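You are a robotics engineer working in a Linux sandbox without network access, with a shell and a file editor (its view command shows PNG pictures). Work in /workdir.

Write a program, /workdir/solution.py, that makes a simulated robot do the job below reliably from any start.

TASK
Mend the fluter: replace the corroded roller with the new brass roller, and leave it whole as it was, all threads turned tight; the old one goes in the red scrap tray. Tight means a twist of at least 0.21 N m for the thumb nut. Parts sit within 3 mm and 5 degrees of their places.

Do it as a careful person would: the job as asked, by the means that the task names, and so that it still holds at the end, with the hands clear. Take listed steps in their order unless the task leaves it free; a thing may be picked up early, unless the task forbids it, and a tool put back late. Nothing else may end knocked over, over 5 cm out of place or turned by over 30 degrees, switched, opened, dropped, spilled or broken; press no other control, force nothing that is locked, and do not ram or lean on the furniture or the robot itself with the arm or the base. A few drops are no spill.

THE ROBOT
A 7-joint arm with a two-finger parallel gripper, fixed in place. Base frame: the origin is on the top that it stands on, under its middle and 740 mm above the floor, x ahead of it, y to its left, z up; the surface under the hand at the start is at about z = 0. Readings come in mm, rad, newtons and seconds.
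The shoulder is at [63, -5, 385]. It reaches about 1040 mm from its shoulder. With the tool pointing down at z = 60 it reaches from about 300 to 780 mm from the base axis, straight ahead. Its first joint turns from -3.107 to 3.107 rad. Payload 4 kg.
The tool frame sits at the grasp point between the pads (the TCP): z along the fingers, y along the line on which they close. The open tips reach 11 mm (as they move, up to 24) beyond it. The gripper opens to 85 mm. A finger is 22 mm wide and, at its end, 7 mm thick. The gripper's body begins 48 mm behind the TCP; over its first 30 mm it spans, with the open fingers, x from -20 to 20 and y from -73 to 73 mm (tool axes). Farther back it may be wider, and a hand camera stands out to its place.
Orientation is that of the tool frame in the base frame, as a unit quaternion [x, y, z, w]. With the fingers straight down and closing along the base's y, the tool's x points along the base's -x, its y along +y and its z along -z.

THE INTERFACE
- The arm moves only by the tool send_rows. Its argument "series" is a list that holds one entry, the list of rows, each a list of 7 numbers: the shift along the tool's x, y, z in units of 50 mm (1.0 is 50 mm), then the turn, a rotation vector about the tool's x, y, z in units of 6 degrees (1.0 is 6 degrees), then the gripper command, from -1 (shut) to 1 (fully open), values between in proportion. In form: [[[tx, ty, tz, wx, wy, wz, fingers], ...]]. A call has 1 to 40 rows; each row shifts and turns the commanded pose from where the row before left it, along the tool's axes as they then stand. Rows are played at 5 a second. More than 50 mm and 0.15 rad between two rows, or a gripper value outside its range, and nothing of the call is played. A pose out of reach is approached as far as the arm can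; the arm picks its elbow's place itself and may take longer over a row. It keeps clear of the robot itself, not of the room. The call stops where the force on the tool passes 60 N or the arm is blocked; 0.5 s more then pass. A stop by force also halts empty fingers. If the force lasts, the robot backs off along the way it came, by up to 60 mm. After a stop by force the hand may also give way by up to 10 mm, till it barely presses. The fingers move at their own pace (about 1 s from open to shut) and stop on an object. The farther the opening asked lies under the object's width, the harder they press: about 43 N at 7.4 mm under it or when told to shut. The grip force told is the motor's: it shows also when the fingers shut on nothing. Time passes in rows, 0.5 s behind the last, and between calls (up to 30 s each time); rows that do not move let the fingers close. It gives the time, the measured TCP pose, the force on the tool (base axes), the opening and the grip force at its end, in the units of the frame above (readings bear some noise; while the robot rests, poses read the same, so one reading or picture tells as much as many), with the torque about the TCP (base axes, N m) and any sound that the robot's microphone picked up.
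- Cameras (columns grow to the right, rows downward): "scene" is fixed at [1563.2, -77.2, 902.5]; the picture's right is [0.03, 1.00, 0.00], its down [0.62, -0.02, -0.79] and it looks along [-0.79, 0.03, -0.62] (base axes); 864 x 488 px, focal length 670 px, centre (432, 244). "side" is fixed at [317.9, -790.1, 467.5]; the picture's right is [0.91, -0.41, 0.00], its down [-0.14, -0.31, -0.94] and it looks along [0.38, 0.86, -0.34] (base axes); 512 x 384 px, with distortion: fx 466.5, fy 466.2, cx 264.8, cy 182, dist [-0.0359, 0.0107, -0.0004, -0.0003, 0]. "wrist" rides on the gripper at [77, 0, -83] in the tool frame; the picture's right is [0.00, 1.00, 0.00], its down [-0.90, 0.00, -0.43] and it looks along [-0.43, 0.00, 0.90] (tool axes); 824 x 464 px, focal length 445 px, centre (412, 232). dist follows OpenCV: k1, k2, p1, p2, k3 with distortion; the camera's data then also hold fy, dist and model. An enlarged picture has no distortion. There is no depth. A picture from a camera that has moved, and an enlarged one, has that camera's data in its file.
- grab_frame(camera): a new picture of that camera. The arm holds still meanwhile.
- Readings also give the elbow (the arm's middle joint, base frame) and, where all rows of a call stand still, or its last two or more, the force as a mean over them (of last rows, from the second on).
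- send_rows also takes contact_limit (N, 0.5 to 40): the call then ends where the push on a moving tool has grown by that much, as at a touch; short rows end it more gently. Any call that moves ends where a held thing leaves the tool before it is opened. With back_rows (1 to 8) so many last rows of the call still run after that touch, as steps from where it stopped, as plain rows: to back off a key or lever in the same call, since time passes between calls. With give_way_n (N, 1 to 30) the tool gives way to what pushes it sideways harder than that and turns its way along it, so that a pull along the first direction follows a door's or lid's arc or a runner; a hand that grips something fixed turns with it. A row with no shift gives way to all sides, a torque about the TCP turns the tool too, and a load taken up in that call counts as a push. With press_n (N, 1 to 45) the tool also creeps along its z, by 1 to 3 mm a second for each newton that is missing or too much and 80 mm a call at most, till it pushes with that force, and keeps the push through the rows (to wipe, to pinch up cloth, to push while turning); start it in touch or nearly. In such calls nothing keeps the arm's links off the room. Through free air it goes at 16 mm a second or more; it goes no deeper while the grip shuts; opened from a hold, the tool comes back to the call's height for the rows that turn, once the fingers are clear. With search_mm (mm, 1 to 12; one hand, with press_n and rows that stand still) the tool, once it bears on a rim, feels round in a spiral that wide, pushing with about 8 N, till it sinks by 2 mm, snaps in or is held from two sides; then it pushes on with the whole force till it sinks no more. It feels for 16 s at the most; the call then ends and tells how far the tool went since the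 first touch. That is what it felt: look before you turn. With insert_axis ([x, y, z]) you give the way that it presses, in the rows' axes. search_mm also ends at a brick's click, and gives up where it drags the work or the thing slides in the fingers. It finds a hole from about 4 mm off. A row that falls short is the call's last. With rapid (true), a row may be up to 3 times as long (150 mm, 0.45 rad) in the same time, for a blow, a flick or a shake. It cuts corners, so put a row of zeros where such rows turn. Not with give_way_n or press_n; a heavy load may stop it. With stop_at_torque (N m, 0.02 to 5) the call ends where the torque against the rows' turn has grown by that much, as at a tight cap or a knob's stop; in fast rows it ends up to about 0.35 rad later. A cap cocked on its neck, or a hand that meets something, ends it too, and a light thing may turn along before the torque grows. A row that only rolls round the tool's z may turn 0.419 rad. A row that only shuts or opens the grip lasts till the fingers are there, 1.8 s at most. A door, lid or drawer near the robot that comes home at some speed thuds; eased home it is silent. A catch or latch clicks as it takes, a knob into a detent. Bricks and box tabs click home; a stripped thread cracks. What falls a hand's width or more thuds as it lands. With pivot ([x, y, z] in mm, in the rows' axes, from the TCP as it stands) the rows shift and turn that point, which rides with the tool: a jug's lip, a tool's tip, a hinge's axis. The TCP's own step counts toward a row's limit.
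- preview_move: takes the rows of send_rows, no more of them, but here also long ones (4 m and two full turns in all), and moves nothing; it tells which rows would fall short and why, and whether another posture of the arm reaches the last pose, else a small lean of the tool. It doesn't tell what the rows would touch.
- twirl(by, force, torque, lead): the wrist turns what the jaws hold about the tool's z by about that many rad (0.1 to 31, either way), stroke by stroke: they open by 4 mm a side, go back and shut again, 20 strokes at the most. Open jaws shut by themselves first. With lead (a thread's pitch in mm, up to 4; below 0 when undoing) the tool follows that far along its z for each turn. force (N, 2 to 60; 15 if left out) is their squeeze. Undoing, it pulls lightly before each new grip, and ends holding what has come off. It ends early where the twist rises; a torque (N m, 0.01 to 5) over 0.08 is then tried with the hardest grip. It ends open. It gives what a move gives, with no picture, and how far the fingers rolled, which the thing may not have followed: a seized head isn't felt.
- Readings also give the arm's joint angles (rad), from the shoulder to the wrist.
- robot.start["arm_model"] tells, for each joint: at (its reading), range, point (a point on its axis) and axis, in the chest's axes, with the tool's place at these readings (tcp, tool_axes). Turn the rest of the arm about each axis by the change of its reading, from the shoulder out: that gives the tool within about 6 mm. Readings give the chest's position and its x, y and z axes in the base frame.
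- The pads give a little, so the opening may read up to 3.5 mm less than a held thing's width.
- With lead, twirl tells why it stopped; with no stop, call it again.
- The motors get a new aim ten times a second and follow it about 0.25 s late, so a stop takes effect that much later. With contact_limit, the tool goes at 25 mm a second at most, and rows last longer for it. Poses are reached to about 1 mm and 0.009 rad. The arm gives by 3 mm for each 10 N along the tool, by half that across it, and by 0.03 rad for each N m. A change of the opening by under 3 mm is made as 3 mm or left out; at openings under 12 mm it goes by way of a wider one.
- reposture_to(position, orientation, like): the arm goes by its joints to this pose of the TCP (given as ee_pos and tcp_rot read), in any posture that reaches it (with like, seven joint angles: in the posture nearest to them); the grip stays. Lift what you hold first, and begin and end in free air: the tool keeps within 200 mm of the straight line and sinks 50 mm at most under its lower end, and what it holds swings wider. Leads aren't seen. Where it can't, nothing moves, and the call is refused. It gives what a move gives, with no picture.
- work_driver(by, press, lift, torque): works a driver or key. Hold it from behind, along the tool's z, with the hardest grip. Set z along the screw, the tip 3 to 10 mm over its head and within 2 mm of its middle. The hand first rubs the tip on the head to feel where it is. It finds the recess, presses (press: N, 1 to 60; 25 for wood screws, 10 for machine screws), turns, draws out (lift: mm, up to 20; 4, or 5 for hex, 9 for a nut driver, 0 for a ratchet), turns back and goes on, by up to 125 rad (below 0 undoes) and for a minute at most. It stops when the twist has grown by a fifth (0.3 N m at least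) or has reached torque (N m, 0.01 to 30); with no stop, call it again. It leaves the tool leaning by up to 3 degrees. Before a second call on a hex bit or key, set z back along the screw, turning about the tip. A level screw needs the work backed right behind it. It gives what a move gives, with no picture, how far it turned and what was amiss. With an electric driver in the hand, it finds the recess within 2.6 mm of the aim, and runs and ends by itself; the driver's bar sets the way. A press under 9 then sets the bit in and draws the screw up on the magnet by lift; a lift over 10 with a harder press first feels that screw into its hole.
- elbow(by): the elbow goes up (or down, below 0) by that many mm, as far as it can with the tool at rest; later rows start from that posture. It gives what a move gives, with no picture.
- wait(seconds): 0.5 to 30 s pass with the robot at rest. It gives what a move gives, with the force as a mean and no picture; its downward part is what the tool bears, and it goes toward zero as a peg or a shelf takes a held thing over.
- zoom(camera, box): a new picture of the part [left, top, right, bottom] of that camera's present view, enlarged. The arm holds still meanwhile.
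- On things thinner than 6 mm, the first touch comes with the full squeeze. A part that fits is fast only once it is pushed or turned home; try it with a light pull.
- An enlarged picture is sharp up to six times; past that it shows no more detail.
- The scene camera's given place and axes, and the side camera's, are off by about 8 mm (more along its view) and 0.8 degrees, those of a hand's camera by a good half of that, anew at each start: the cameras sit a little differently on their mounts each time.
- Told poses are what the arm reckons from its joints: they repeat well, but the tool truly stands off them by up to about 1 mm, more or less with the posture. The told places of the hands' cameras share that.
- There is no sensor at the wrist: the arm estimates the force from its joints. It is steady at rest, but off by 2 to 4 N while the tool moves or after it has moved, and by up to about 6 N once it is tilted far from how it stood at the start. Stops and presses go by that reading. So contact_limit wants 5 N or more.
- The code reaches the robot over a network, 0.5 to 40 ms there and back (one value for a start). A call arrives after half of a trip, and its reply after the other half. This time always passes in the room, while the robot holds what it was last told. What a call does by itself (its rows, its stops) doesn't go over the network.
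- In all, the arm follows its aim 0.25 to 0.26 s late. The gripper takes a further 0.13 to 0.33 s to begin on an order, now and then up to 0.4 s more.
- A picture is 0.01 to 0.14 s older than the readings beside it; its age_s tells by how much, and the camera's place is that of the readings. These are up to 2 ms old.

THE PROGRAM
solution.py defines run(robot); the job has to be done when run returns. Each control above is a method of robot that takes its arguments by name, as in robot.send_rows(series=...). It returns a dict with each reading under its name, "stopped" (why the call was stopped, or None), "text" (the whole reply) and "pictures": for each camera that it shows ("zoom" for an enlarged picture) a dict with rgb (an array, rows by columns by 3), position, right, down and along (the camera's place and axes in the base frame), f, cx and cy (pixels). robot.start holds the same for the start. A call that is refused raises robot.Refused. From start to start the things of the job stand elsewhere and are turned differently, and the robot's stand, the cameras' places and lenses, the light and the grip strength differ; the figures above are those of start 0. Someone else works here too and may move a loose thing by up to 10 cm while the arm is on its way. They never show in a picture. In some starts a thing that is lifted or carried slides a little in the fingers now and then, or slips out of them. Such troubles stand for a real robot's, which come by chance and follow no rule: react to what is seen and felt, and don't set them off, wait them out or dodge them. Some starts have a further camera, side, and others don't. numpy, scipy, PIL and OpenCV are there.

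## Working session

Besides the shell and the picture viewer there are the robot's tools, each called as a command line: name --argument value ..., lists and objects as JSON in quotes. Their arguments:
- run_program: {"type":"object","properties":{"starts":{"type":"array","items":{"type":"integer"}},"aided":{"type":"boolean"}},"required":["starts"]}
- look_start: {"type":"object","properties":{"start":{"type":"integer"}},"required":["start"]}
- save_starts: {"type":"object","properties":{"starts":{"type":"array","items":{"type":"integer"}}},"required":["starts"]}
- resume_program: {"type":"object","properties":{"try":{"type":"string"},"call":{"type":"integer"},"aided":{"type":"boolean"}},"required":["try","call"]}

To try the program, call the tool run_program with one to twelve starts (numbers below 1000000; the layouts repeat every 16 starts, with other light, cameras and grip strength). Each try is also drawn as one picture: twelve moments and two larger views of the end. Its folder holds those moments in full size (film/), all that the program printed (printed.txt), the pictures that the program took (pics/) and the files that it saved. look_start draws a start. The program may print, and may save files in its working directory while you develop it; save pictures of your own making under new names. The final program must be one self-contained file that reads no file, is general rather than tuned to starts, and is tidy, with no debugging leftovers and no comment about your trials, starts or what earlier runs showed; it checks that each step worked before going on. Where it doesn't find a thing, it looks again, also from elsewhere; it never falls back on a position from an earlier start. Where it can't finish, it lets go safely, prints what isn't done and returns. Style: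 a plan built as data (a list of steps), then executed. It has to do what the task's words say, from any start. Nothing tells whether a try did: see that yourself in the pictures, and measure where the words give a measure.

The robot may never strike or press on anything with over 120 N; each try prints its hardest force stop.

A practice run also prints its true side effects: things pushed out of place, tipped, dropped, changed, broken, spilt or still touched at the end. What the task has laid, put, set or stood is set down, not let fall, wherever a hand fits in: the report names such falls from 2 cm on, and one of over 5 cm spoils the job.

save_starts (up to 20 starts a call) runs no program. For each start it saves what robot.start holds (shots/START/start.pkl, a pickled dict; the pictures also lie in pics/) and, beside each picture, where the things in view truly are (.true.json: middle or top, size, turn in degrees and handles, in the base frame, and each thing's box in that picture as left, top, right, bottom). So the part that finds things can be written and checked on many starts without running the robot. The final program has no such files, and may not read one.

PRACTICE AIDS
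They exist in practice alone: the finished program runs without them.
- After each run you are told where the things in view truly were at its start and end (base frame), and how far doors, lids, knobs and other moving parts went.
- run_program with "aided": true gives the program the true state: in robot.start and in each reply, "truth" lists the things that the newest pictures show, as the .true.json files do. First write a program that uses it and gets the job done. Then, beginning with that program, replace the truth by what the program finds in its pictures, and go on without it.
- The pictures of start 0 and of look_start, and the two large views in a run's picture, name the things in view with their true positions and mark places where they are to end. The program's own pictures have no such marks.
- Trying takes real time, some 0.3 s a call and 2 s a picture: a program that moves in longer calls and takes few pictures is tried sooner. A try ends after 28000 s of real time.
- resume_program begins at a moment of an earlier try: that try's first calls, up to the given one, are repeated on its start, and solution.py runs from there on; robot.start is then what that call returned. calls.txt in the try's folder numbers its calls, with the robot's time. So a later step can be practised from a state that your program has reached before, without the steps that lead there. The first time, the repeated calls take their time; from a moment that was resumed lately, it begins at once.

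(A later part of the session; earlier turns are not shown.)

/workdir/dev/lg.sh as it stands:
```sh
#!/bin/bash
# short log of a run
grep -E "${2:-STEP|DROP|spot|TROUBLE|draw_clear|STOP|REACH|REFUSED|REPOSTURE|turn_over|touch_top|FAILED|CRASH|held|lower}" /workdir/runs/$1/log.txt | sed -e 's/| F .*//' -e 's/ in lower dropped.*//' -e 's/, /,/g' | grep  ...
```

run_program --starts '[14,3,18,23,10,0,5,12]' --aided true

```text
start 14: the program ran to its end; ended at 1055 s after 526 calls; force stops 0; side effects: none; picture: runs/022_start14/film.png
truly, at the start (base frame, mm): new brass roller middle [722.0, 49.0, 33.0], turned 45.0 degrees; top roller middle [565.0, -99.0, 72.0], turned 45.0 degrees; green yoke middle [559.0, -106.0, 88.0], turned 45.0 degrees; thumb nut middle [508.0, -133.0, 106.0], turned 45.0 degrees; thumb nut middle [610.0, -79.0, 106.0], turned 45.0 degrees; corroded roller middle [558.0, -106.0, 46.0], turned 45.0 degrees; red scrap tray top [798.0, -5.0, 13.0], turned 48.0 degrees; fluter leaflet middle [359.0, 70.0, 133.0], turned 45.0 degrees; fluter frame middle [559.0, -106.0, 60.0], turned 45.0 degrees; fluter work board middle [569.0, -117.0, 20.0], turned 45.0 degrees; red scrap tray middle [798.0, -5.0, 22.0], turned 48.0 degrees
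truly, at the end (base frame, mm): new brass roller middle [560.0, -105.0, 46.0], turned 45.0 degrees; top roller middle [566.0, -99.0, 72.0], turned 45.0 degrees; green yoke middle [560.0, -106.0, 88.0], turned 45.0 degrees; thumb nut middle [508.0, -133.0, 106.0], turned 19.0 degrees; thumb nut middle [610.0, -79.0, 106.0], turned 53.0 degrees; corroded roller middle [813.0, -16.0, 26.0], turned 55.0 degrees; red scrap tray top [814.0, -16.0, 13.0], turned 55.0 degrees; fluter frame middle [559.0, -106.0, 60.0], turned 45.0 degrees; fluter work board middle [570.0, -117.0, 20.0], turned 45.0 degrees; red scrap tray middle [814.0, -16.0, 22.0], turned 55.0 degrees; fluter leaflet middle [359.0, 70.0, 133.0], turned 45.0 degrees
The fluter is mended, and the corroded roller lies in the scrap tray.

start 3: the program ran to its end; ended at 1125 s after 548 calls; force stops 0; side effects: none; picture: runs/022_start3/film.png
truly, at the start (base frame, mm): new brass roller middle [375.0, 156.0, 33.0], turned 135.0 degrees; top roller middle [523.0, -1.0, 72.0], turned 135.0 degrees; green yoke middle [530.0, -7.0, 88.0], turned 135.0 degrees; thumb nut middle [557.0, -58.0, 106.0], turned 135.0 degrees; thumb nut middle [503.0, 44.0, 106.0], turned 135.0 degrees; corroded roller middle [530.0, -7.0, 46.0], turned 135.0 degrees; red scrap tray top [487.0, 200.0, 13.0], turned 131.0 degrees; fluter frame middle [530.0, -7.0, 60.0], turned 135.0 degrees; fluter work board middle [541.0, 4.0, 20.0], turned 135.0 degrees; fluter leaflet middle [360.0, -240.0, 133.0], turned 142.0 degrees; red scrap tray middle [487.0, 200.0, 22.0], turned 131.0 degrees
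truly, at the end (base frame, mm): new brass roller middle [532.0, -7.0, 46.0], turned 135.0 degrees; top roller middle [525.0, 1.0, 72.0], turned 135.0 degrees; green yoke middle [532.0, -6.0, 88.0], turned 135.0 degrees; thumb nut middle [558.0, -57.0, 106.0], turned -145.0 degrees; thumb nut middle [504.0, 45.0, 106.0], turned 62.0 degrees; corroded roller middle [487.0, 199.0, 26.0], turned -49.0 degrees; red scrap tray top [487.0, 201.0, 13.0], turned 131.0 degrees; fluter frame middle [531.0, -6.0, 60.0], turned 135.0 degrees; fluter work board middle [541.0, 4.0, 20.0], turned 135.0 degrees; red scrap tray middle [487.0, 201.0, 22.0], turned 131.0 degrees
The fluter is mended, and the corroded roller lies in the scrap tray.

start 18: the program ran to its end; ended at 575 s after 291 calls; force stops 0; side effects: none; picture: runs/022_start18/film.png
truly, at the start (base frame, mm): new brass roller middle [476.0, 545.0, 33.0], turned 90.0 degrees; top roller middle [469.0, 330.0, 72.0], turned 90.0 degrees; green yoke middle [470.0, 320.0, 88.0], turned 90.0 degrees; thumb nut middle [453.0, 265.0, 106.0], turned 90.0 degrees; thumb nut middle [487.0, 375.0, 106.0], turned 90.0 degrees; corroded roller middle [469.0, 320.0, 46.0], turned 90.0 degrees; red scrap tray top [575.0, 545.0, 13.0], turned 90.0 degrees; fluter frame middle [470.0, 320.0, 60.0], turned 90.0 degrees; fluter leaflet middle [212.0, 329.0, 133.0], turned 91.0 degrees; fluter work board middle [485.0, 320.0, 20.0], turned 90.0 degrees
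truly, at the end (base frame, mm): new brass roller middle [476.0, 545.0, 33.0], turned 90.0 degrees; top roller middle [470.0, 329.0, 72.0], turned 90.0 degrees; green yoke middle [555.0, 295.0, 24.0], turned 87.0 degrees; thumb nut middle [365.0, 274.0, 16.0], turned 87.0 degrees; thumb nut middle [366.0, 364.0, 16.0], turned 88.0 degrees; corroded roller middle [470.0, 320.0, 46.0], turned 90.0 degrees; red scrap tray top [575.0, 545.0, 13.0], turned 90.0 degrees; fluter frame middle [470.0, 320.0, 60.0], turned 90.0 degrees; fluter work board middle [485.0, 320.0, 20.0], turned 90.0 degrees; red scrap tray middle [575.0, 545.0, 22.0], turned 90.0 degrees; fluter leaflet middle [212.0, 329.0, 133.0], turned 91.0 degrees
Stopped: the yoke lies upside down. Not done:
  move yoke: bars
  move top roller: left cradle
  move corroded roller: scrap tray
  move brass roller: lower bearings
  move top roller: upper bearings
  move yoke: top of the frame
  move knob-side nut: knob-side stud
  tighten knob-side nut: knob-side stud
  move far nut: far stud
  tighten far nut: far stud
  confirm corroded roller: scrap tray
  withdraw

start 23: the program ran to its end; ended at 1591 s after 781 calls; force stops 0; side effects: fl worn was dropped, not set down; fl upper was dropped, not set down; fl nut0 was dropped, not set down; picture: runs/022_start23/film.png
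truly, at the start (base frame, mm): new brass roller middle [722.0, 49.0, 33.0], turned 45.0 degrees; top roller middle [565.0, -99.0, 72.0], turned 45.0 degrees; green yoke middle [559.0, -106.0, 88.0], turned 45.0 degrees; thumb nut middle [508.0, -133.0, 106.0], turned 45.0 degrees; thumb nut middle [610.0, -79.0, 106.0], turned 45.0 degrees; corroded roller middle [558.0, -106.0, 46.0], turned 45.0 degrees; red scrap tray top [792.0, -21.0, 13.0], turned 45.0 degrees; fluter leaflet middle [359.0, 70.0, 133.0], turned 43.0 degrees; fluter frame middle [559.0, -106.0, 60.0], turned 45.0 degrees; fluter work board middle [569.0, -117.0, 20.0], turned 45.0 degrees; red scrap tray middle [792.0, -21.0, 22.0], turned 45.0 degrees
truly, at the end (base frame, mm): new brass roller middle [559.0, -106.0, 46.0], turned 45.0 degrees; top roller middle [565.0, -99.0, 72.0], turned 45.0 degrees; green yoke middle [558.0, -106.0, 88.0], turned 45.0 degrees; thumb nut middle [507.0, -132.0, 106.0], turned -151.0 degrees; thumb nut middle [609.0, -79.0, 106.0], turned -100.0 degrees; corroded roller middle [793.0, -21.0, 26.0], turned 45.0 degrees; red scrap tray top [792.0, -21.0, 13.0], turned 45.0 degrees; fluter frame middle [558.0, -106.0, 60.0], turned 45.0 degrees; fluter work board middle [569.0, -116.0, 20.0], turned 45.0 degrees; red scrap tray middle [792.0, -21.0, 22.0], turned 45.0 degrees; fluter leaflet middle [359.0, 70.0, 133.0], turned 43.0 degrees
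The fluter is mended, and the corroded roller lies in the scrap tray.

start 10: the program ran to its end; ended at 1206 s after 596 calls; force stops 0; side effects: none; picture: runs/022_start10/film.png
truly, at the start (base frame, mm): new brass roller middle [446.0, 156.0, 33.0], turned 135.0 degrees; top roller middle [594.0, -1.0, 72.0], turned 135.0 degrees; green yoke middle [601.0, -7.0, 88.0], turned 135.0 degrees; thumb nut middle [628.0, -58.0, 106.0], turned 135.0 degrees; thumb nut middle [574.0, 44.0, 106.0], turned 135.0 degrees; corroded roller middle [601.0, -7.0, 46.0], turned 135.0 degrees; red scrap tray top [522.0, 210.0, 13.0], turned 121.0 degrees; fluter leaflet middle [479.0, -261.0, 133.0], turned 137.0 degrees; fluter frame middle [601.0, -7.0, 60.0], turned 135.0 degrees; fluter work board middle [612.0, 4.0, 20.0], turned 135.0 degrees; red scrap tray middle [522.0, 210.0, 22.0], turned 121.0 degrees
truly, at the end (base frame, mm): new brass roller middle [602.0, -8.0, 46.0], turned 135.0 degrees; top roller middle [595.0, 1.0, 72.0], turned 135.0 degrees; green yoke middle [602.0, -5.0, 88.0], turned 135.0 degrees; thumb nut middle [629.0, -57.0, 106.0], turned -140.0 degrees; thumb nut middle [575.0, 44.0, 106.0], turned -121.0 degrees; corroded roller middle [524.0, 212.0, 26.0], turned 121.0 degrees; red scrap tray top [522.0, 210.0, 13.0], turned 121.0 degrees; fluter frame middle [602.0, -6.0, 60.0], turned 135.0 degrees; fluter work board middle [612.0, 4.0, 20.0], turned 135.0 degrees; red scrap tray middle [522.0, 210.0, 22.0], turned 121.0 degrees; fluter leaflet middle [479.0, -261.0, 133.0], turned 137.0 degrees
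The fluter is mended, and the corroded roller lies in the scrap tray.

start 0: the program ran to its end; ended at 1010 s after 493 calls; force stops 0; side effects: none; picture: runs/022_start0/film.png
truly, at the start (base frame, mm): new brass roller middle [722.0, 49.0, 33.0], turned 45.0 degrees; top roller middle [565.0, -99.0, 72.0], turned 45.0 degrees; green yoke middle [559.0, -106.0, 88.0], turned 45.0 degrees; thumb nut middle [508.0, -133.0, 106.0], turned 45.0 degrees; thumb nut middle [610.0, -79.0, 106.0], turned 45.0 degrees; corroded roller middle [558.0, -106.0, 46.0], turned 45.0 degrees; red scrap tray top [792.0, -21.0, 13.0], turned 45.0 degrees; fluter leaflet middle [353.0, 88.0, 133.0], turned 40.0 degrees
truly, at the end (base frame, mm): new brass roller middle [560.0, -106.0, 46.0], turned 45.0 degrees; top roller middle [566.0, -99.0, 72.0], turned 45.0 degrees; green yoke middle [560.0, -106.0, 88.0], turned 45.0 degrees; thumb nut middle [508.0, -133.0, 106.0], turned 60.0 degrees; thumb nut middle [610.0, -79.0, 106.0], turned 18.0 degrees; corroded roller middle [785.0, -28.0, 26.0], turned 45.0 degrees; red scrap tray top [792.0, -21.0, 13.0], turned 45.0 degrees; fluter frame middle [559.0, -106.0, 60.0], turned 45.0 degrees; fluter work board middle [570.0, -117.0, 20.0], turned 45.0 degrees; red scrap tray middle [792.0, -21.0, 22.0], turned 45.0 degrees; fluter leaflet middle [353.0, 88.0, 133.0], turned 40.0 degrees
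The fluter is mended, and the corroded roller lies in the scrap tray.

start 5: the program ran to its end; ended at 1060 s after 515 calls; force stops 0; side effects: none; picture: runs/022_start5/film.png
truly, at the start (base frame, mm): new brass roller middle [476.0, 545.0, 33.0], turned 90.0 degrees; top roller middle [469.0, 329.0, 72.0], turned 90.0 degrees; green yoke middle [470.0, 320.0, 88.0], turned 90.0 degrees; thumb nut middle [453.0, 265.0, 106.0], turned 90.0 degrees; thumb nut middle [487.0, 375.0, 106.0], turned 90.0 degrees; corroded roller middle [470.0, 320.0, 46.0], turned 90.0 degrees; red scrap tray top [575.0, 545.0, 13.0], turned 90.0 degrees; fluter leaflet middle [197.0, 321.0, 133.0], turned 88.0 degrees; fluter frame middle [470.0, 320.0, 60.0], turned 90.0 degrees; fluter work board middle [485.0, 320.0, 20.0], turned 90.0 degrees; red scrap tray middle [575.0, 545.0, 22.0], turned 90.0 degrees
truly, at the end (base frame, mm): new brass roller middle [470.0, 320.0, 46.0], turned 90.0 degrees; top roller middle [471.0, 330.0, 72.0], turned 90.0 degrees; green yoke middle [470.0, 320.0, 88.0], turned 90.0 degrees; thumb nut middle [453.0, 265.0, 106.0], turned 75.0 degrees; thumb nut middle [487.0, 375.0, 106.0], turned 36.0 degrees; corroded roller middle [573.0, 538.0, 26.0], turned 90.0 degrees; red scrap tray top [576.0, 545.0, 13.0], turned 90.0 degrees; fluter frame middle [470.0, 320.0, 60.0], turned 90.0 degrees; fluter work board middle [485.0, 320.0, 20.0], turned 90.0 degrees; red scrap tray middle [576.0, 545.0, 22.0], turned 90.0 degrees; fluter leaflet middle [197.0, 321.0, 133.0], turned 88.0 degrees
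The fluter is mended, and the corroded roller lies in the scrap tray.

start 12: the program ran to its end; ended at 1135 s after 589 calls; force stops 0; side effects: none; picture: runs/022_start12/film.png
truly, at the start (base frame, mm): new brass roller middle [722.0, 49.0, 33.0], turned 45.0 degrees; top roller middle [565.0, -99.0, 72.0], turned 45.0 degrees; green yoke middle [559.0, -106.0, 88.0], turned 45.0 degrees; thumb nut middle [508.0, -133.0, 106.0], turned 45.0 degrees; thumb nut middle [610.0, -79.0, 106.0], turned 45.0 degrees; corroded roller middle [558.0, -106.0, 46.0], turned 45.0 degrees; red scrap tray top [792.0, -21.0, 13.0], turned 45.0 degrees; fluter frame middle [559.0, -106.0, 60.0], turned 45.0 degrees; fluter work board middle [569.0, -117.0, 20.0], turned 45.0 degrees; fluter leaflet middle [344.0, 122.0, 133.0], turned 42.0 degrees; red scrap tray middle [792.0, -21.0, 22.0], turned 45.0 degrees
truly, at the end (base frame, mm): new brass roller middle [558.0, -105.0, 46.0], turned 45.0 degrees; top roller middle [565.0, -100.0, 72.0], turned 45.0 degrees; green yoke middle [558.0, -107.0, 88.0], turned 45.0 degrees; thumb nut middle [609.0, -79.0, 106.0], turned 135.0 degrees; thumb nut middle [507.0, -133.0, 106.0], turned 69.0 degrees; corroded roller middle [794.0, -23.0, 26.0], turned 45.0 degrees; red scrap tray top [792.0, -21.0, 13.0], turned 45.0 degrees; fluter frame middle [558.0, -106.0, 60.0], turned 45.0 degrees; fluter work board middle [569.0, -117.0, 20.0], turned 45.0 degrees; red scrap tray middle [792.0, -21.0, 22.0], turned 45.0 degrees
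The fluter is mended, and the corroded roller lies in the scrap tray.
```

```bash
cd /workdir/dev; ./lg.sh 022_start23 | cut -c1-130
```

```text
 0 0.0 STEP 0 survey [-0.3,0.7,-0.9,1.5,0.6,1.2,2.5]
 11 16.3 spot tray 2 0.76 [227.2,-105.7,9.0,0.2,0.0] up 1.00 ERR [2.7,-1.1,0.0] yaw 0.1 tilt 0
 11 16.3 STEP 1 unscrew knob-side nut [-0.4,0.7,-0.4,1.6,0.3,0.9,0.8]
 50 119.8 STEP 2 move knob-side nut knob-side mat [-0.6,1.1,-1.0,1.4,0.9,1.2,1.9]
 53 128.7 !! DROP knob-side nut [45.0,105.0,93.3,-40.0,-0.0]
 53 128.7 !! TROUBLE in feel dropped [45.3,105.2,90.5,-39.9,-0.0] 51.2
 64 139.7 spot knob-side nut 2 0.99 [46.8,121.1,24.6,135.1,-0.0] up 1.00 ERR [0.8,-0.4,1.6] yaw -53.0 tilt 0
 77 166.8 held knob-side nut 0.97 [0.1,-0.1,12.1,0.0] ERR [1.2,-0.2,1.7] yaw -53.0 tilt 0
 79 170.6 lower knob-side nut knob-side mat True 
 84 175.4 STEP 3 unscrew far nut [-0.3,0.8,-0.4,1.8,0.6,0.6,-0.4]
 124 276.7 STEP 4 move far nut far mat [-0.9,0.9,-1.0,1.7,0.9,1.0,1.7]
 125 276.7 STOP stopped in row 15: the held thing left the tool; the commanded pose is now the measured one [0.6,-0.4,0.2]
 125 280.0 !! TROUBLE in lower the part slipped out of the fingers [-45.9,90.7,167.5,-27.9,0.1] 0.0
 135 289.6 spot far nut 2 0.89 [-76.7,62.2,17.2,-167.9,5.0] up -0.86 ERR [0.8,0.2,1.3] yaw -62.0 tilt 151
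 145 310.6 !! DROP far nut [-77.7,73.2,71.6,-87.3,24.7]
 145 310.6 !! TROUBLE in lift dropped [-77.7,73.4,82.8,-87.4,24.5] 51.2
 156 321.4 spot far nut 2 0.91 [-77.8,61.1,18.0,168.2,-5.5] up -0.87 ERR [0.7,-0.3,1.1] yaw 88.2 tilt 150
 167 345.4 REPOSTURE [0.675,0.045,0.771,2.012,0.353,0.789,-0.915] -> [-0.271,0.476,0.005,1.316,0.0,1.346,-0.002] None
 172 362.5 turn_over [-88.1,105.0,34.3,0.0,-5.2] [-90.6,105.7,9.7,179.7,0.2] up -1.00 [-0.23,0.81,-0.06,2.05,0.36,0.36,0.62]
 179 370.6 spot far nut 2 0.99 [-92.1,105.6,10.2,135.1,0.0] up -1.00 ERR [0.4,-0.2,1.2] yaw -36.0 tilt 180
 193 413.9 turn_over [-65.0,105.0,33.2,0.0,44.7] [-39.3,104.5,24.2,18.9,-90.0] up 0.00 [-1.44,1.32,-0.77,2.2,1.15,-0.0,0.72]
 196 418.0 REPOSTURE [-1.789,1.004,-1.803,2.04,0.508,0.834,0.677] -> [-0.246,0.476,0.002,1.318,0.0,1.346,0.003] None
 202 427.6 spot far nut 2 0.90 [-38.4,112.8,24.7,93.0,-0.0] up 0.00 ERR [1.2,0.2,0.7] yaw -0.1 tilt 90
 211 448.5 STOP stopped in row 10: the held thing left the tool; the commanded pose is now the measured one [-1.2,2.5,1.0]
 211 450.8 !! TROUBLE in lift the part slipped out of the fingers [-27.8,113.7,157.6,3.0,-44.9] 0.0
 221 461.9 spot far nut 2 0.98 [-27.4,100.5,9.2,135.1,0.0] up -1.00 ERR [1.5,0.3,0.2] yaw -25.0 tilt 180
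 235 500.9 turn_over [-65.0,105.0,33.2,-0.0,44.8] [-40.7,105.0,23.2,126.4,-90.0] up -0.00 [-1.43,1.32,-0.77,2.19,0.43,0.0,1.45]
 242 511.4 spot far nut 2 0.87 [-39.5,124.0,25.9,90.6,0.0] up -0.01 ERR [0.8,-0.3,2.0] yaw 0.6 tilt 90
 256 552.5 turn_over [-31.7,105.0,32.4,180.0,55.1] [-43.9,104.9,21.8,-179.8,0.5] up 1.00 [0.57,1.5,0.8,1.08,-0.25,1.54,-2.33]
 263 563.3 spot far nut 2 0.98 [-46.1,104.5,24.3,135.1,0.0] up 1.00 ERR [0.5,-0.6,1.3] yaw 8.0 tilt 0
 276 591.5 held far nut 0.97 [-0.4,0.0,12.0,-0.0] ERR [1.2,-0.4,1.6] yaw -2.1 tilt 0
 278 595.6 lower far nut far mat True 
 285 605.7 STEP 5 move yoke bars [-0.1,0.7,0.0,2.0,-0.0,0.4,0.1]
 298 625.9 held yoke 0.99 [0.3,0.0,7.8,-0.1] ERR [0.2,-0.7,0.3] yaw -0.3 tilt 0
 300 630.7 lower yoke bars True 
 305 635.6 STEP 6 move top roller left cradle [-0.8,0.8,-0.2,1.9,0.3,0.5,1.2]
 319 658.2 held top roller 0.92 [-0.3,0.1,13.0,0.0] ERR [0.4,-0.4,-0.4] yaw -0.0 tilt 10
 321 663.5 lower top roller left cradle True 
 326 668.9 STEP 7 move corroded roller scrap tray [-0.8,0.7,-0.1,2.2,0.3,0.3,1.1]
 342 692.3 !! DROP corroded roller [291.1,61.8,222.0,0.2,0.0]
 342 692.3 !! TROUBLE in find dropped [290.9,62.1,240.9,0.1,0.1] 47.5
 351 700.4 spot corroded roller 2 0.94 [292.2,63.5,22.4,1.3,0.0] up 1.00 ERR [0.8,0.4,0.4] yaw 0.2 tilt 4
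 371 730.9 spot tray 2 0.77 [229.1,-102.8,9.0,0.0,-0.0] up 1.00 ERR [4.7,1.8,0.0] yaw -0.0 tilt 0
 378 745.9 held corroded roller 0.83 [-13.0,-0.0,15.4,-4.0] ERR [0.5,-0.2,0.0] yaw 0.2 tilt 16
 379 745.9 REACH ['out of reach,approached as far as the arm can: row 8 (row 8: joint 4 at its end (1 is at the shoulder); short b
 379 748.8 !! TROUBLE in lower the hand met something on its way down [221.2,-101.5,72.2,-56.2,-0.6] 25.1
 385 758.0 held corroded roller 0.82 [-13.0,-0.0,15.4,-4.0] ERR [0.7,0.2,-0.1] yaw -0.1 tilt 9
 387 763.3 lower corroded roller right cradle True 
 409 796.0 held corroded roller 0.84 [0.4,-0.1,13.0,0.0] ERR [1.0,0.7,0.6] yaw 0.1 tilt 19
 411 802.0 lower corroded roller scrap tray True 
 416 808.1 STEP 8 move brass roller lower bearings [-0.1,1.4,-0.1,0.4,0.1,1.4,0.8]
 430 828.7 held brass roller 0.97 [-0.3,-0.1,12.9,-0.1] ERR [1.0,-0.1,0.3] yaw -0.2 tilt 13
 433 839.3 lower brass roller lower bearings True 
 438 844.3 STEP 9 move top roller upper bearings [-0.3,0.8,-0.2,1.6,0.2,0.7,0.8]
 450 863.0 !! DROP top roller [-156.8,63.3,165.0,0.1,-0.0]
 460 872.7 spot top roller 2 0.90 [-143.2,68.8,25.2,19.6,3.5] up 1.00 ERR [0.7,0.1,0.7] yaw -0.4 tilt 98
 473 901.5 held top roller 0.94 [0.3,-0.2,13.0,-0.0] ERR [0.6,0.4,0.7] yaw -0.2 tilt 98
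 475 908.9 lower top roller upper bearings True 
 482 920.0 STEP 10 move yoke top of the frame [-0.4,0.8,-0.3,1.6,0.3,0.8,0.8]
 493 937.2 STOP stopped in row 3: the held thing left the tool; the commanded pose is now the measured one [0.0,1.2,-0.1]
 493 938.3 !! TROUBLE in lower the part slipped out of the fingers [-141.2,-2.7,164.9,-0.3,-0.4] 18.2
 503 950.1 spot yoke 2 0.97 [-221.7,-5.7,34.9,-0.7,0.0] up 1.00 ERR [0.2,-0.4,1.2] yaw 0.2 tilt 0
 516 983.7 held yoke 0.98 [0.3,-0.1,10.2,0.3] ERR [1.4,-0.2,0.8] yaw -0.1 tilt 0
 518 990.6 lower yoke top of the frame True 
 523 994.9 STEP 11 move knob-side nut knob-side stud [-0.4,0.8,-0.3,1.6,0.3,0.8,0.8]
 534 1013.2 !! DROP knob-side nut [54.7,-16.8,165.1,-50.1,0.0]
 544 1023.7 spot knob-side nut 2 0.89 [-14.8,-70.0,25.7,112.9,0.0] up 0.01 ERR [1.4,0.1,1.7] yaw -0.2 tilt 90
 552 1050.1 draw_clear knob-side nut [-26.5,-75.1,25.7,112.8,0.0] [-22.4,-73.6,79.1,22.7,-0.1]
 563 1060.3 spot knob-side nut 2 0.98 [-29.2,-72.3,9.5,135.1,0.0] up -1.00 ERR [1.0,-0.0,0.5] yaw -23.0 tilt 180
 577 1098.2 turn_over [89.9,105.0,34.3,-0.0,0.3] [90.7,105.0,9.3,0.1,0.2] up -1.00 [-0.05,0.92,-0.18,1.71,0.27,0.53,0.5]
 584 1107.4 spot knob-side nut 2 0.98 [90.9,104.9,10.0,-45.0,-0.0] up -1.00 ERR [1.0,0.3,1.0] yaw 83.0 tilt 180
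 593 1130.0 STOP stopped in row 5: the held thing left the tool; the commanded pose is now the measured one [1.4,1.4,0.6]
 593 1131.3 !! TROUBLE in lift the part slipped out of the fingers [80.8,105.7,103.5,0.1,54.5] 0.0
 604 1146.5 spot knob-side nut 2 0.96 [90.4,107.2,10.1,-44.9,0.0] up -1.00 ERR [1.2,0.4,1.1] yaw 89.0 tilt 180
 615 1173.5 REPOSTURE [-1.365,1.004,-1.648,2.058,0.78,0.44,0.297] -> [0.047,0.48,-0.01,1.311,0.007,1.354,0.0] None
 620 1194.7 turn_over [107.0,105.0,34.8,-0.0,-35.0] [86.2,103.7,23.0,-10.3,-89.9] up -0.00 [0.26,1.31,-0.03,0.88,0.31,1.51,0.4]
 627 1203.6 spot knob-side nut 2 0.92 [85.6,104.2,24.5,-175.9,-89.6] up 0.01 ERR [1.4,-0.3,0.5] yaw -86.0 tilt 90
 638 1231.7 REPOSTURE [-1.393,0.934,-1.581,2.054,0.536,0.394,0.539] -> [-0.358,0.353,-0.557,1.82,0.394,0.679,-0.435] the held thin
 643 1250.9 turn_over [96.7,101.1,36.1,-30.0,-35.0] [88.9,105.3,22.0,150.0,-0.1] up 1.00 [0.01,1.41,-0.41,0.7,0.44,1.7,-0.03]
 650 1258.9 spot knob-side nut 2 0.96 [116.1,61.2,24.6,135.1,-0.0] up 1.00 ERR [1.5,-0.3,1.6] yaw 50.0 tilt 0
 662 1282.5 held knob-side nut 0.97 [0.7,-0.1,12.1,0.0] ERR [1.0,-0.3,1.0] yaw 80.0 tilt 0
 664 1288.1 lower knob-side nut knob-side stud True 
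 669 1292.7 STEP 12 tighten knob-side nut knob-side stud [-0.4,0.8,-0.4,1.4,0.4,1.0,-0.2]
 707 1416.6 touch_top 113.3 [1.1,3.2,1.7]
 711 1421.2 STEP 13 move far nut far stud [-0.0,0.8,0.2,1.4,-0.2,1.0,0.2]
 723 1439.1 held far nut 0.96 [-0.2,-0.1,11.9,-0.0] ERR [0.9,0.4,-0.4] yaw -52.1 tilt 0
 725 1444.8 lower far nut far stud True 
 730 1449.1 STEP 14 tighten far nut far stud [-0.1,0.6,0.2,1.7,-0.2,0.8,0.2]
 768 1572.1 touch_top 113.6 [0.1,2.2,-0.1]
 772 1577.0 STEP 15 confirm corroded roller scrap tray [-0.1,0.6,0.3,1.8,-0.2,0.8,0.3]
 779 1585.5 STEP 16 withdraw [0.0,1.3,0.1,0.6,-0.0,1.2,0.8]
```

```bash
cd /workdir/dev; ./lg.sh 022_start18 | head -30; for s in 14 3 10 0 5 12; do echo == $s; ./lg.sh 022_start$s 'DROP|spot|TROUBLE|draw_clear|STOP|REACH|REFUSED|REPOSTURE|turn_over|FAILED|CRASH' | cut -c1-130; done
```

```text
 0 0.0 STEP 0 survey [-0.3,0.4,-0.8,1.9,0.3,1.0,2.4]
 11 15.4 spot tray 2 0.94 [224.3,-103.9,9.0,0.1,-0.0] up 1.00 ERR [-1.1,0.7,0.0] yaw 0.0 tilt 0
 11 15.4 STEP 1 unscrew knob-side nut [0.4,0.8,-0.5,1.5,0.4,0.9,0.6]
 50 120.4 STEP 2 move knob-side nut knob-side mat [0.3,1.1,-1.0,1.3,0.9,1.2,1.9]
 53 130.1 !! DROP knob-side nut [45.0,105.0,74.2,-40.0,-0.0]
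 53 130.1 !! TROUBLE in feel dropped [44.3,104.7,70.7,-39.9,-0.1] 51.5
 64 141.3 spot knob-side nut 2 0.96 [43.8,104.2,23.3,90.0,-0.0] up 1.00 ERR [-0.6,-1.1,0.3] yaw -88.0 tilt 0
 76 167.8 held knob-side nut 0.93 [-0.1,-0.1,12.0,-0.0] ERR [-0.6,-0.4,-0.2] yaw -37.9 tilt 0
 78 172.0 lower knob-side nut knob-side mat True 
 83 177.3 STEP 3 unscrew far nut [0.6,0.9,-0.4,1.7,0.5,0.6,-0.5]
 123 280.6 STEP 4 move far nut far mat [0.0,0.9,-1.0,1.7,0.9,1.0,1.7]
 127 290.6 held far nut 0.91 [0.4,-0.0,12.1,0.0] ERR [0.5,-0.9,1.0] yaw -47.1 tilt 0
 129 294.9 lower far nut far mat True 
 134 300.1 STEP 5 move yoke bars [0.5,0.8,-0.3,2.0,0.5,0.5,-0.5]
 145 314.7 !! DROP yoke [-39.4,-0.7,165.0,-0.0,-0.0]
 155 326.3 spot yoke 2 0.84 [-25.4,-83.7,13.0,-3.0,-0.3] up -0.99 ERR [-0.8,-0.4,-0.3] yaw -0.0 tilt 173
 158 340.0 !! TROUBLE in take the yoke lies upside down [-25.4,-83.6,164.9,-59.1,-0.1] 83.2
 168 349.8 spot yoke 2 0.94 [-25.2,-83.6,13.6,-2.8,-0.9] up -0.99 ERR [-0.6,-0.5,0.3] yaw 0.2 tilt 173
 171 363.7 !! TROUBLE in take the yoke lies upside down [-24.9,-83.7,164.3,-59.1,0.1] 83.2
 181 373.4 spot yoke 2 0.93 [-25.3,-83.4,13.4,-2.7,-1.0] up -0.99 ERR [-0.7,-0.3,-0.0] yaw 0.2 tilt 173
 184 387.9 !! TROUBLE in take the yoke lies upside down [-25.2,-83.3,164.6,-59.4,-0.0] 83.2
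 194 397.6 spot yoke 2 0.93 [-25.3,-83.6,13.7,-2.8,-0.9] up -0.99 ERR [-0.6,-0.5,0.3] yaw 0.2 tilt 173
 197 410.8 !! TROUBLE in take the yoke lies upside down [-24.9,-83.4,164.6,-59.1,-0.0] 83.2
 207 420.4 spot yoke 2 0.92 [-25.3,-83.8,13.9,-2.8,-0.9] up -0.99 ERR [-0.7,-0.7,0.6] yaw 0.2 tilt 173
 210 434.0 !! TROUBLE in take the yoke lies upside down [-25.1,-83.4,164.9,-59.2,-0.0] 83.2
 220 444.3 spot yoke 2 0.93 [-25.5,-83.7,13.6,-2.6,-1.0] up -0.99 ERR [-0.8,-0.5,0.2] yaw 0.4 tilt 173
 223 458.5 !! TROUBLE in take the yoke lies upside down [-25.1,-84.1,165.0,-59.2,0.2] 83.2
 233 468.1 spot yoke 2 0.93 [-25.2,-83.1,13.0,-2.6,-1.1] up -0.99 ERR [-0.5,-0.2,-0.4] yaw 0.4 tilt 173
 236 482.9 !! TROUBLE in take the yoke lies upside down [-24.9,-82.8,165.3,-59.1,-0.2] 83.2
 246 491.2 spot yoke 2 0.92 [-25.3,-83.5,13.8,-2.6,-1.1] up -0.99 ERR [-0.7,-0.4,0.4] yaw 0.3 tilt 173
== 14
 11 16.6 spot tray 2 0.82 [241.6,-98.5,9.0,4.0,0.0] up 1.00 ERR [0.4,-0.0,0.0] yaw 1.2 tilt 0
 52 127.1 !! DROP knob-side nut [46.7,84.6,165.6,-26.7,0.0]
 62 135.7 spot knob-side nut 2 0.96 [46.7,90.1,23.6,134.9,0.0] up 1.00 ERR [-1.2,-0.1,0.6] yaw -53.0 tilt 0
 191 374.7 !! DROP corroded roller [214.1,-40.0,260.0,-11.7,0.0]
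 191 374.7 !! TROUBLE in find dropped [204.1,-49.3,259.9,-19.5,0.0] 47.5
 200 382.4 spot corroded roller 2 0.96 [172.2,-31.5,22.5,-2.5,0.0] up 1.00 ERR [-1.3,-1.1,0.5] yaw 0.7 tilt 34
 210 415.3 draw_clear corroded roller [172.4,-44.1,22.5,-2.5,0.0] [171.6,-52.2,72.9,-92.5,0.2]
 217 427.6 !! TROUBLE in reach_for the fingers met something on their way to the corroded roller [149.1,-47.4,57.0,-2.2,0.0] 40.0
 228 440.0 spot corroded roller 2 0.90 [171.5,-49.5,22.5,-2.3,-0.0] up 1.00 ERR [-0.4,-0.8,0.5] yaw -0.2 tilt 116
 238 472.5 draw_clear corroded roller [170.8,-61.3,22.4,-2.3,-0.0] [170.4,-69.5,73.1,-92.3,-0.1]
 250 489.0 spot corroded roller 2 0.91 [172.4,-40.2,23.0,-2.0,-0.0] up 1.00 ERR [-0.3,-0.6,1.0] yaw 0.1 tilt 75
 270 522.0 spot tray 2 0.99 [242.4,-116.4,9.0,9.8,-0.0] up 1.00 ERR [-2.2,1.1,0.0] yaw -0.1 tilt 0
 283 543.2 REACH ['out of reach,approached as far as the arm can: row 8 (row 8: joint 4 at its end (1 is at the shoulder); short b
 284 545.9 REACH ['out of reach,approached as far as the arm can: row 2 (row 2: joint 4 at its end (1 is at the shoulder); short b
 284 547.1 !! TROUBLE in inspect the arm does not get to where it should [223.1,-109.6,164.0,-108.9,0.2] 32.8
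 384 709.4 !! DROP knob-side nut [44.9,104.8,88.0,-50.0,-0.0]
 384 709.4 !! TROUBLE in lift dropped [45.7,104.8,99.1,-49.8,0.1] 51.1
 395 719.7 spot knob-side nut 2 0.98 [43.5,106.3,23.4,134.8,0.0] up 1.00 ERR [-0.9,-0.1,0.4] yaw -33.0 tilt 0
== 3
 11 17.1 spot tray 2 0.81 [178.6,-114.5,9.0,-3.8,-0.0] up 1.00 ERR [1.5,0.4,0.0] yaw 0.2 tilt 0
 52 119.0 !! DROP knob-side nut [54.2,-4.9,167.9,-1.4,0.0]
 62 128.7 spot knob-side nut 2 0.96 [55.4,1.9,115.5,-167.2,5.0] up 0.93 ERR [-0.0,-0.2,1.0] yaw 88.7 tilt 21
 189 378.9 !! DROP corroded roller [75.9,-6.8,184.0,178.7,0.0]
 189 378.9 !! TROUBLE in inspect dropped [113.2,-9.5,184.0,178.4,-0.1] 47.6
 199 389.0 spot corroded roller 2 0.89 [149.4,93.2,22.7,86.4,-0.0] up 1.00 ERR [-0.0,-0.5,0.7] yaw 0.3 tilt 167
 219 422.4 spot tray 2 0.94 [177.9,-115.8,9.0,-3.8,-0.0] up 1.00 ERR [0.8,-1.0,0.0] yaw 0.2 tilt 0
 314 576.2 !! DROP knob-side nut [54.6,-17.6,152.6,-130.0,0.0]
 314 576.2 !! TROUBLE in feel dropped [54.1,-17.4,151.3,-129.9,-0.0] 51.1
 324 585.1 spot knob-side nut 2 0.93 [60.2,-93.9,23.8,45.1,-0.0] up 1.00 ERR [-0.2,-0.8,0.8] yaw 62.0 tilt 0
 396 767.4 !! DROP far nut [-47.7,102.9,154.0,-150.0,-0.0]
 396 767.4 !! TROUBLE in lift dropped [-47.9,102.9,164.9,-150.1,0.0] 51.4
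 406 777.0 spot far nut 2 0.97 [-82.4,129.4,10.3,45.1,0.0] up -1.00 ERR [-0.5,-0.2,1.3] yaw -87.0 tilt 180
 420 814.0 turn_over [-89.9,105.0,34.3,180.0,0.2] [-90.7,104.1,10.0,-180.0,0.2] up -1.00 [-0.06,0.92,0.39,1.75,-0.58,0.58,0.02]
 427 822.1 spot far nut 2 1.00 [-90.2,104.2,8.9,-134.9,0.0] up -1.00 ERR [0.2,0.1,-0.1] yaw -42.0 tilt 180
 437 848.9 REFUSED reposture_to it found no way there; nothing moved
 442 863.5 turn_over [-108.1,105.0,36.4,180.0,-35.1] [-86.7,105.6,22.7,-156.8,-89.8] up -0.00 [-0.68,1.47,-0.81,0.75,-2.61,-1.66,2
 444 866.0 REACH ['out of reach,approached as far as the arm can: row 3 (row 3: joint 5,6 at its end (1 is at the shoulder); short
 445 867.4 REPOSTURE [-0.572,1.038,-0.449,0.644,-3.06,-2.047,2.597] -> [-0.339,0.478,0.002,1.314,-0.005,1.351,0.007] None
 451 886.6 spot far nut 2 0.88 [-86.7,102.6,24.3,-90.1,-0.0] up -0.00 ERR [-0.5,-0.0,0.3] yaw -0.2 tilt 90
 462 913.2 REPOSTURE [1.283,0.663,1.665,2.292,-1.091,0.124,0.353] -> [-0.278,0.475,0.009,1.319,0.0,1.346,0.007] None
 467 932.0 turn_over [-96.7,101.1,36.1,-150.0,-35.1] [-90.2,105.1,23.7,30.4,-0.0] up 1.00 [-0.28,1.36,0.04,0.72,-0.01,1.67,0.04]
 474 939.8 spot far nut 2 0.97 [-89.5,104.8,25.0,45.1,-0.0] up 1.00 ERR [-0.5,-0.7,2.0] yaw -90.0 tilt 0
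== 10
 11 16.9 spot tray 2 0.83 [210.5,-96.0,9.0,-14.2,-0.0] up 1.00 ERR [1.3,0.8,-0.0] yaw -0.3 tilt 0
 51 118.2 STOP stopped in row 10: the held thing left the tool; the commanded pose is now the measured one [1.7,-0.8,-1.4]
 51 120.6 !! TROUBLE in lower the part slipped out of the fingers [50.8,39.3,168.0,-56.8,0.3] 0.0
 61 129.6 spot knob-side nut 2 0.93 [52.0,24.6,113.3,45.1,0.0] up 1.00 ERR [0.0,-0.0,0.3] yaw -30.0 tilt 0
 128 287.0 STOP stopped in row 22: the held thing left the tool; the commanded pose is now the measured one [0.0,0.2,0.8]
 128 291.6 !! TROUBLE in feel the part slipped out of the fingers [-45.6,105.4,63.9,-150.0,-0.0] 0.0
 139 304.6 spot far nut 2 0.95 [-45.8,106.0,23.2,45.1,-0.0] up 1.00 ERR [-0.1,-0.5,0.2] yaw -32.0 tilt 0
 172 361.0 !! DROP yoke [-44.7,0.0,165.0,180.0,-0.0]
 182 370.6 spot yoke 2 0.93 [-123.2,-45.2,33.6,-20.1,3.4] up 0.91 ERR [-0.0,0.1,-0.2] yaw -0.2 tilt 26
 191 399.0 STOP stopped in row 4: the held thing left the tool; the commanded pose is now the measured one [-0.7,-1.2,-2.1]
 191 400.5 !! TROUBLE in lift the part slipped out of the fingers [-103.8,-56.4,106.5,169.5,17.5] 6.0
 202 413.3 spot yoke 2 0.90 [-115.8,-39.4,32.0,-21.7,0.0] up 1.00 ERR [0.4,-0.2,0.3] yaw 0.2 tilt 1
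 216 449.0 REACH ['out of reach,approached as far as the arm can: row 3 (row 3: joint 4 at its end (1 is at the shoulder); short b
 216 450.3 !! TROUBLE in lower the hand met something on its way down [-245.0,-1.9,64.2,179.8,0.4] 54.0
 221 452.9 REACH ['out of reach,approached as far as the arm can: row 3 (row 3: joint 4 at its end (1 is at the shoulder); short b
 221 454.3 !! TROUBLE in lower the hand met something on its way down [-244.8,-1.9,64.5,179.9,0.5] 54.0
 236 476.7 spot yoke 2 0.88 [-207.4,1.0,39.8,-0.4,-7.7] up 0.99 ERR [0.1,0.0,1.2] yaw -0.5 tilt 8
 271 553.4 !! DROP top roller [0.2,0.4,155.0,-179.9,0.0]
 271 553.4 !! TROUBLE in lift dropped [-0.3,0.1,164.6,-179.7,-0.1] 47.6
 281 563.5 spot top roller 2 0.94 [-2.4,-1.1,72.5,0.2,-0.0] up 1.00 ERR [-0.4,-0.9,0.5] yaw 0.1 tilt 10
 322 630.2 spot tray 2 0.68 [209.4,-97.8,9.0,-14.4,-0.0] up 1.00 ERR [1.0,-1.8,0.0] yaw -0.4 tilt 0
 346 669.1 STOP stopped in row 7: the held thing left the tool; the commanded pose is now the measured one [0.1,0.4,-1.0]
 346 670.8 !! TROUBLE in lift the part slipped out of the fingers [224.9,-5.5,136.7,-179.7,-0.0] 0.0
 357 682.1 spot brass roller 2 0.90 [225.4,-4.5,33.0,-0.3,-0.0] up 1.00 ERR [0.1,-0.4,-0.0] yaw -0.4 tilt 13
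 368 705.8 !! DROP brass roller [37.2,-1.0,165.0,179.9,-0.0]
 378 716.7 spot brass roller 2 0.92 [1.0,-0.2,46.0,0.5,0.0] up 1.00 ERR [0.6,-0.1,0.0] yaw 0.4 tilt 90
 517 1014.8 !! DROP far nut [-55.4,16.2,165.0,-140.0,0.0]
 527 1025.6 spot far nut 2 0.88 [-44.4,2.2,115.3,43.9,2.4] up 0.92 ERR [0.1,0.4,-0.2] yaw 43.8 tilt 20
== 0
 11 16.4 spot tray 2 0.87 [224.2,-103.6,9.0,-0.0,-0.0] up 1.00 ERR [-0.8,1.1,-0.0] yaw -0.1 tilt 0
 104 247.6 !! DROP far nut [-45.0,105.0,122.0,-50.0,0.0]
 104 247.6 !! TROUBLE in feel dropped [-44.7,104.6,118.8,-49.8,0.1] 51.1
 115 259.1 spot far nut 2 1.00 [-44.2,103.4,24.1,135.1,-0.0] up 1.00 ERR [0.6,-0.1,1.1] yaw -30.0 tilt 0
 168 348.1 !! DROP top roller [-0.3,0.5,165.0,0.0,-0.0]
 168 348.1 !! TROUBLE in lift dropped [-0.1,0.9,164.8,0.2,-0.2] 47.5
 178 360.0 spot top roller 2 0.93 [-1.7,0.4,73.0,0.0,-0.0] up 1.00 ERR [0.1,-0.0,1.0] yaw -0.1 tilt 11
 209 417.2 !! DROP corroded roller [0.0,0.1,154.2,0.0,-0.0]
 209 417.2 !! TROUBLE in lift dropped [-0.3,0.2,164.7,-0.3,-0.1] 47.5
 219 427.2 spot corroded roller 2 0.91 [0.2,0.3,46.0,-0.0,-0.0] up 1.00 ERR [0.2,0.6,0.0] yaw -0.1 tilt 13
 239 457.8 spot tray 2 0.91 [224.3,-103.5,9.0,0.0,0.0] up 1.00 ERR [-0.8,1.2,0.0] yaw -0.1 tilt 0
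 267 507.1 !! DROP brass roller [0.4,-0.2,165.0,-0.1,-0.0]
 277 517.4 spot brass roller 2 0.61 [-11.7,16.3,58.1,14.8,-44.5] up 0.71 ERR [-12.4,13.2,-14.9] yaw 18.7 tilt 27
 280 525.9 spot brass roller 3 0.93 [1.6,3.4,73.4,-3.8,-24.0] up 0.91 ERR [0.9,0.2,0.4] yaw 0.1 tilt 27
 310 580.9 STOP stopped in row 5: the held thing left the tool; the commanded pose is now the measured one [1.1,0.2,7.9]
 310 583.1 !! TROUBLE in lift the part slipped out of the fingers [-235.6,94.0,69.3,0.4,0.1] 0.0
 321 596.5 spot top roller 2 0.94 [-234.2,94.9,33.6,-0.0,-0.0] up 1.00 ERR [0.3,0.9,0.6] yaw -0.1 tilt 13
== 5
 11 16.1 spot tray 2 0.91 [224.7,-103.6,9.0,0.1,-0.0] up 1.00 ERR [-0.7,1.6,-0.0] yaw 0.2 tilt 0
 108 256.4 !! DROP far nut [-45.3,105.3,34.1,-50.0,-0.0]
 108 256.4 !! TROUBLE in feel dropped [-44.8,105.3,33.0,-49.8,0.0] 51.6
 119 270.0 spot far nut 2 0.98 [-45.0,105.1,24.2,90.0,-0.0] up 1.00 ERR [-0.6,-0.0,1.2] yaw -76.0 tilt 0
 200 396.8 spot tray 2 0.82 [226.5,-103.8,9.0,0.1,-0.0] up 1.00 ERR [1.2,1.4,0.0] yaw 0.2 tilt 0
 269 522.1 !! DROP yoke [-78.6,-1.7,165.0,0.0,-0.0]
 279 532.2 spot yoke 2 0.55 [15.8,-42.9,94.1,4.3,-13.5] up 0.93 ERR [122.7,-5.0,31.2] yaw 9.3 tilt 36
 282 548.6 spot yoke 3 0.90 [-115.6,-36.6,62.4,-5.2,35.1] up 0.80 ERR [0.2,-0.2,0.8] yaw -0.1 tilt 36
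 316 623.6 !! DROP knob-side nut [54.5,-17.3,165.0,-50.0,-0.0]
 326 632.4 spot knob-side nut 2 0.94 [39.4,-105.5,23.6,90.0,-0.0] up 1.00 ERR [0.1,0.4,0.6] yaw -47.0 tilt 0
 334 648.6 STOP stopped in row 5: the held thing left the tool; the commanded pose is now the measured one [-0.5,0.3,-0.1]
 334 649.8 !! TROUBLE in lift the part slipped out of the fingers [40.1,-105.2,54.0,-59.9,0.1] 0.0
 345 662.6 spot knob-side nut 2 0.93 [40.0,-104.6,23.6,89.9,-0.0] up 1.00 ERR [-0.4,0.3,0.6] yaw -45.0 tilt 0
 416 842.6 !! DROP far nut [-46.3,105.4,66.0,-50.0,0.0]
 416 842.6 !! TROUBLE in lift dropped [-46.8,106.2,76.1,-49.8,0.1] 51.6
 427 855.0 spot far nut 2 0.97 [-59.8,93.5,24.4,89.9,-0.0] up 1.00 ERR [-0.4,-0.7,1.4] yaw 86.0 tilt 0
 434 871.1 !! TROUBLE in close_on the far nut is not between the fingers [-59.0,93.7,36.4,-49.9,-0.1] 0.0
 445 884.2 spot far nut 2 0.96 [-130.2,98.4,24.8,89.9,-0.0] up 1.00 ERR [0.2,-0.8,1.8] yaw 87.0 tilt 0
== 12
 11 13.9 spot tray 2 0.94 [224.5,-103.9,9.0,0.0,-0.0] up 1.00 ERR [-0.5,1.0,0.0] yaw 0.0 tilt 0
 53 126.5 !! DROP knob-side nut [45.0,105.0,59.8,-50.0,-0.0]
 53 126.5 !! TROUBLE in feel dropped [44.7,104.6,56.8,-49.9,-0.2] 52.2
 64 137.5 spot knob-side nut 2 0.98 [43.9,105.2,23.8,135.0,-0.0] up 1.00 ERR [0.6,0.1,0.8] yaw -31.0 tilt 0
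 128 287.9 !! DROP far nut [-45.0,105.0,98.1,-50.0,0.0]
 128 287.9 !! TROUBLE in feel dropped [-45.7,104.5,94.4,-50.1,0.2] 51.1
 139 298.5 spot far nut 2 0.97 [-45.6,105.2,23.0,-180.0,-0.0] up 1.00 ERR [-0.5,0.7,0.0] yaw 13.0 tilt 0
 146 314.3 !! TROUBLE in close_on the far nut is not between the fingers [-45.4,104.3,34.6,-49.7,0.1] 0.0
 157 326.4 spot far nut 2 1.00 [-91.6,88.1,23.5,135.0,0.0] up 1.00 ERR [-0.5,-0.1,0.5] yaw -31.0 tilt 0
 190 384.0 !! DROP yoke [-235.0,-5.0,165.0,-0.0,-0.0]
 200 393.9 spot yoke 2 0.98 [-247.6,-5.9,35.2,0.4,0.0] up 1.00 ERR [-0.3,-0.1,1.4] yaw 0.4 tilt 0
 232 454.1 !! DROP top roller [-39.5,16.9,165.0,-0.0,-0.0]
 242 463.9 spot top roller 2 0.93 [-82.0,135.7,24.4,13.2,0.0] up 1.00 ERR [-0.1,0.2,1.4] yaw 1.2 tilt 9
 283 534.6 spot tray 2 0.84 [225.4,-100.3,9.0,-0.0,0.0] up 1.00 ERR [0.4,4.6,0.0] yaw -0.0 tilt 0
 308 573.2 !! DROP brass roller [225.1,-5.2,99.0,-0.1,-0.0]
 308 573.2 !! TROUBLE in lift dropped [225.0,-5.3,110.2,-0.2,-0.1] 47.7
 319 584.4 spot brass roller 2 0.96 [224.7,-4.2,33.3,0.1,-0.0] up 1.00 ERR [-0.3,0.3,0.3] yaw 0.2 tilt 116
 351 642.1 !! DROP top roller [-234.7,95.4,98.9,-0.0,0.1]
 351 642.1 !! TROUBLE in lift dropped [-234.4,95.4,109.9,0.1,0.3] 47.7
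 362 653.6 spot top roller 2 0.96 [-234.5,95.2,33.8,0.3,-0.0] up 1.00 ERR [0.3,-0.0,0.8] yaw 0.3 tilt 13
 413 741.5 !! DROP knob-side nut [44.3,106.0,98.9,-40.0,-0.0]
 413 741.5 !! TROUBLE in lift dropped [44.1,105.8,109.3,-39.9,0.0] 51.4
 424 751.8 spot knob-side nut 2 0.99 [-46.6,163.7,14.8,135.0,-0.0] up 1.00 ERR [-0.2,-0.1,0.8] yaw -71.0 tilt 0
 497 930.5 spot far nut 2 0.98 [35.4,92.6,24.4,-45.0,-0.0] up 1.00 ERR [-0.2,-0.6,1.4] yaw -38.0 tilt 0
 507 950.4 !! DROP far nut [36.0,92.4,78.1,-45.0,-0.0]
 507 950.4 !! TROUBLE in lift dropped [36.4,92.6,88.5,-45.1,0.2] 51.4
 518 961.2 spot far nut 2 0.98 [35.3,93.6,24.4,-45.0,0.0] up 1.00 ERR [0.5,-0.3,1.4] yaw -45.0 tilt 0
```

```bash
cd /workdir/runs; ls 022_start23 | head; grep -c . 022_start23/calls.txt; for r in 020* 021* 022*; do echo $r $(grep -c '!! DROP' $r/log.txt) $(grep -c 'left the tool' $r/log.txt) $(grep -c SOUND $r/log.txt); done | column -c 160; grep -h -B1 -A1 SOUND 022_start23/log.txt 022_start14/log.txt | cut -c1-220 | head -40
```

```text
calls.txt
film
film.png
log.txt
pics
printed.txt
solution.py
states.pkl
781bash: column: command not found
```

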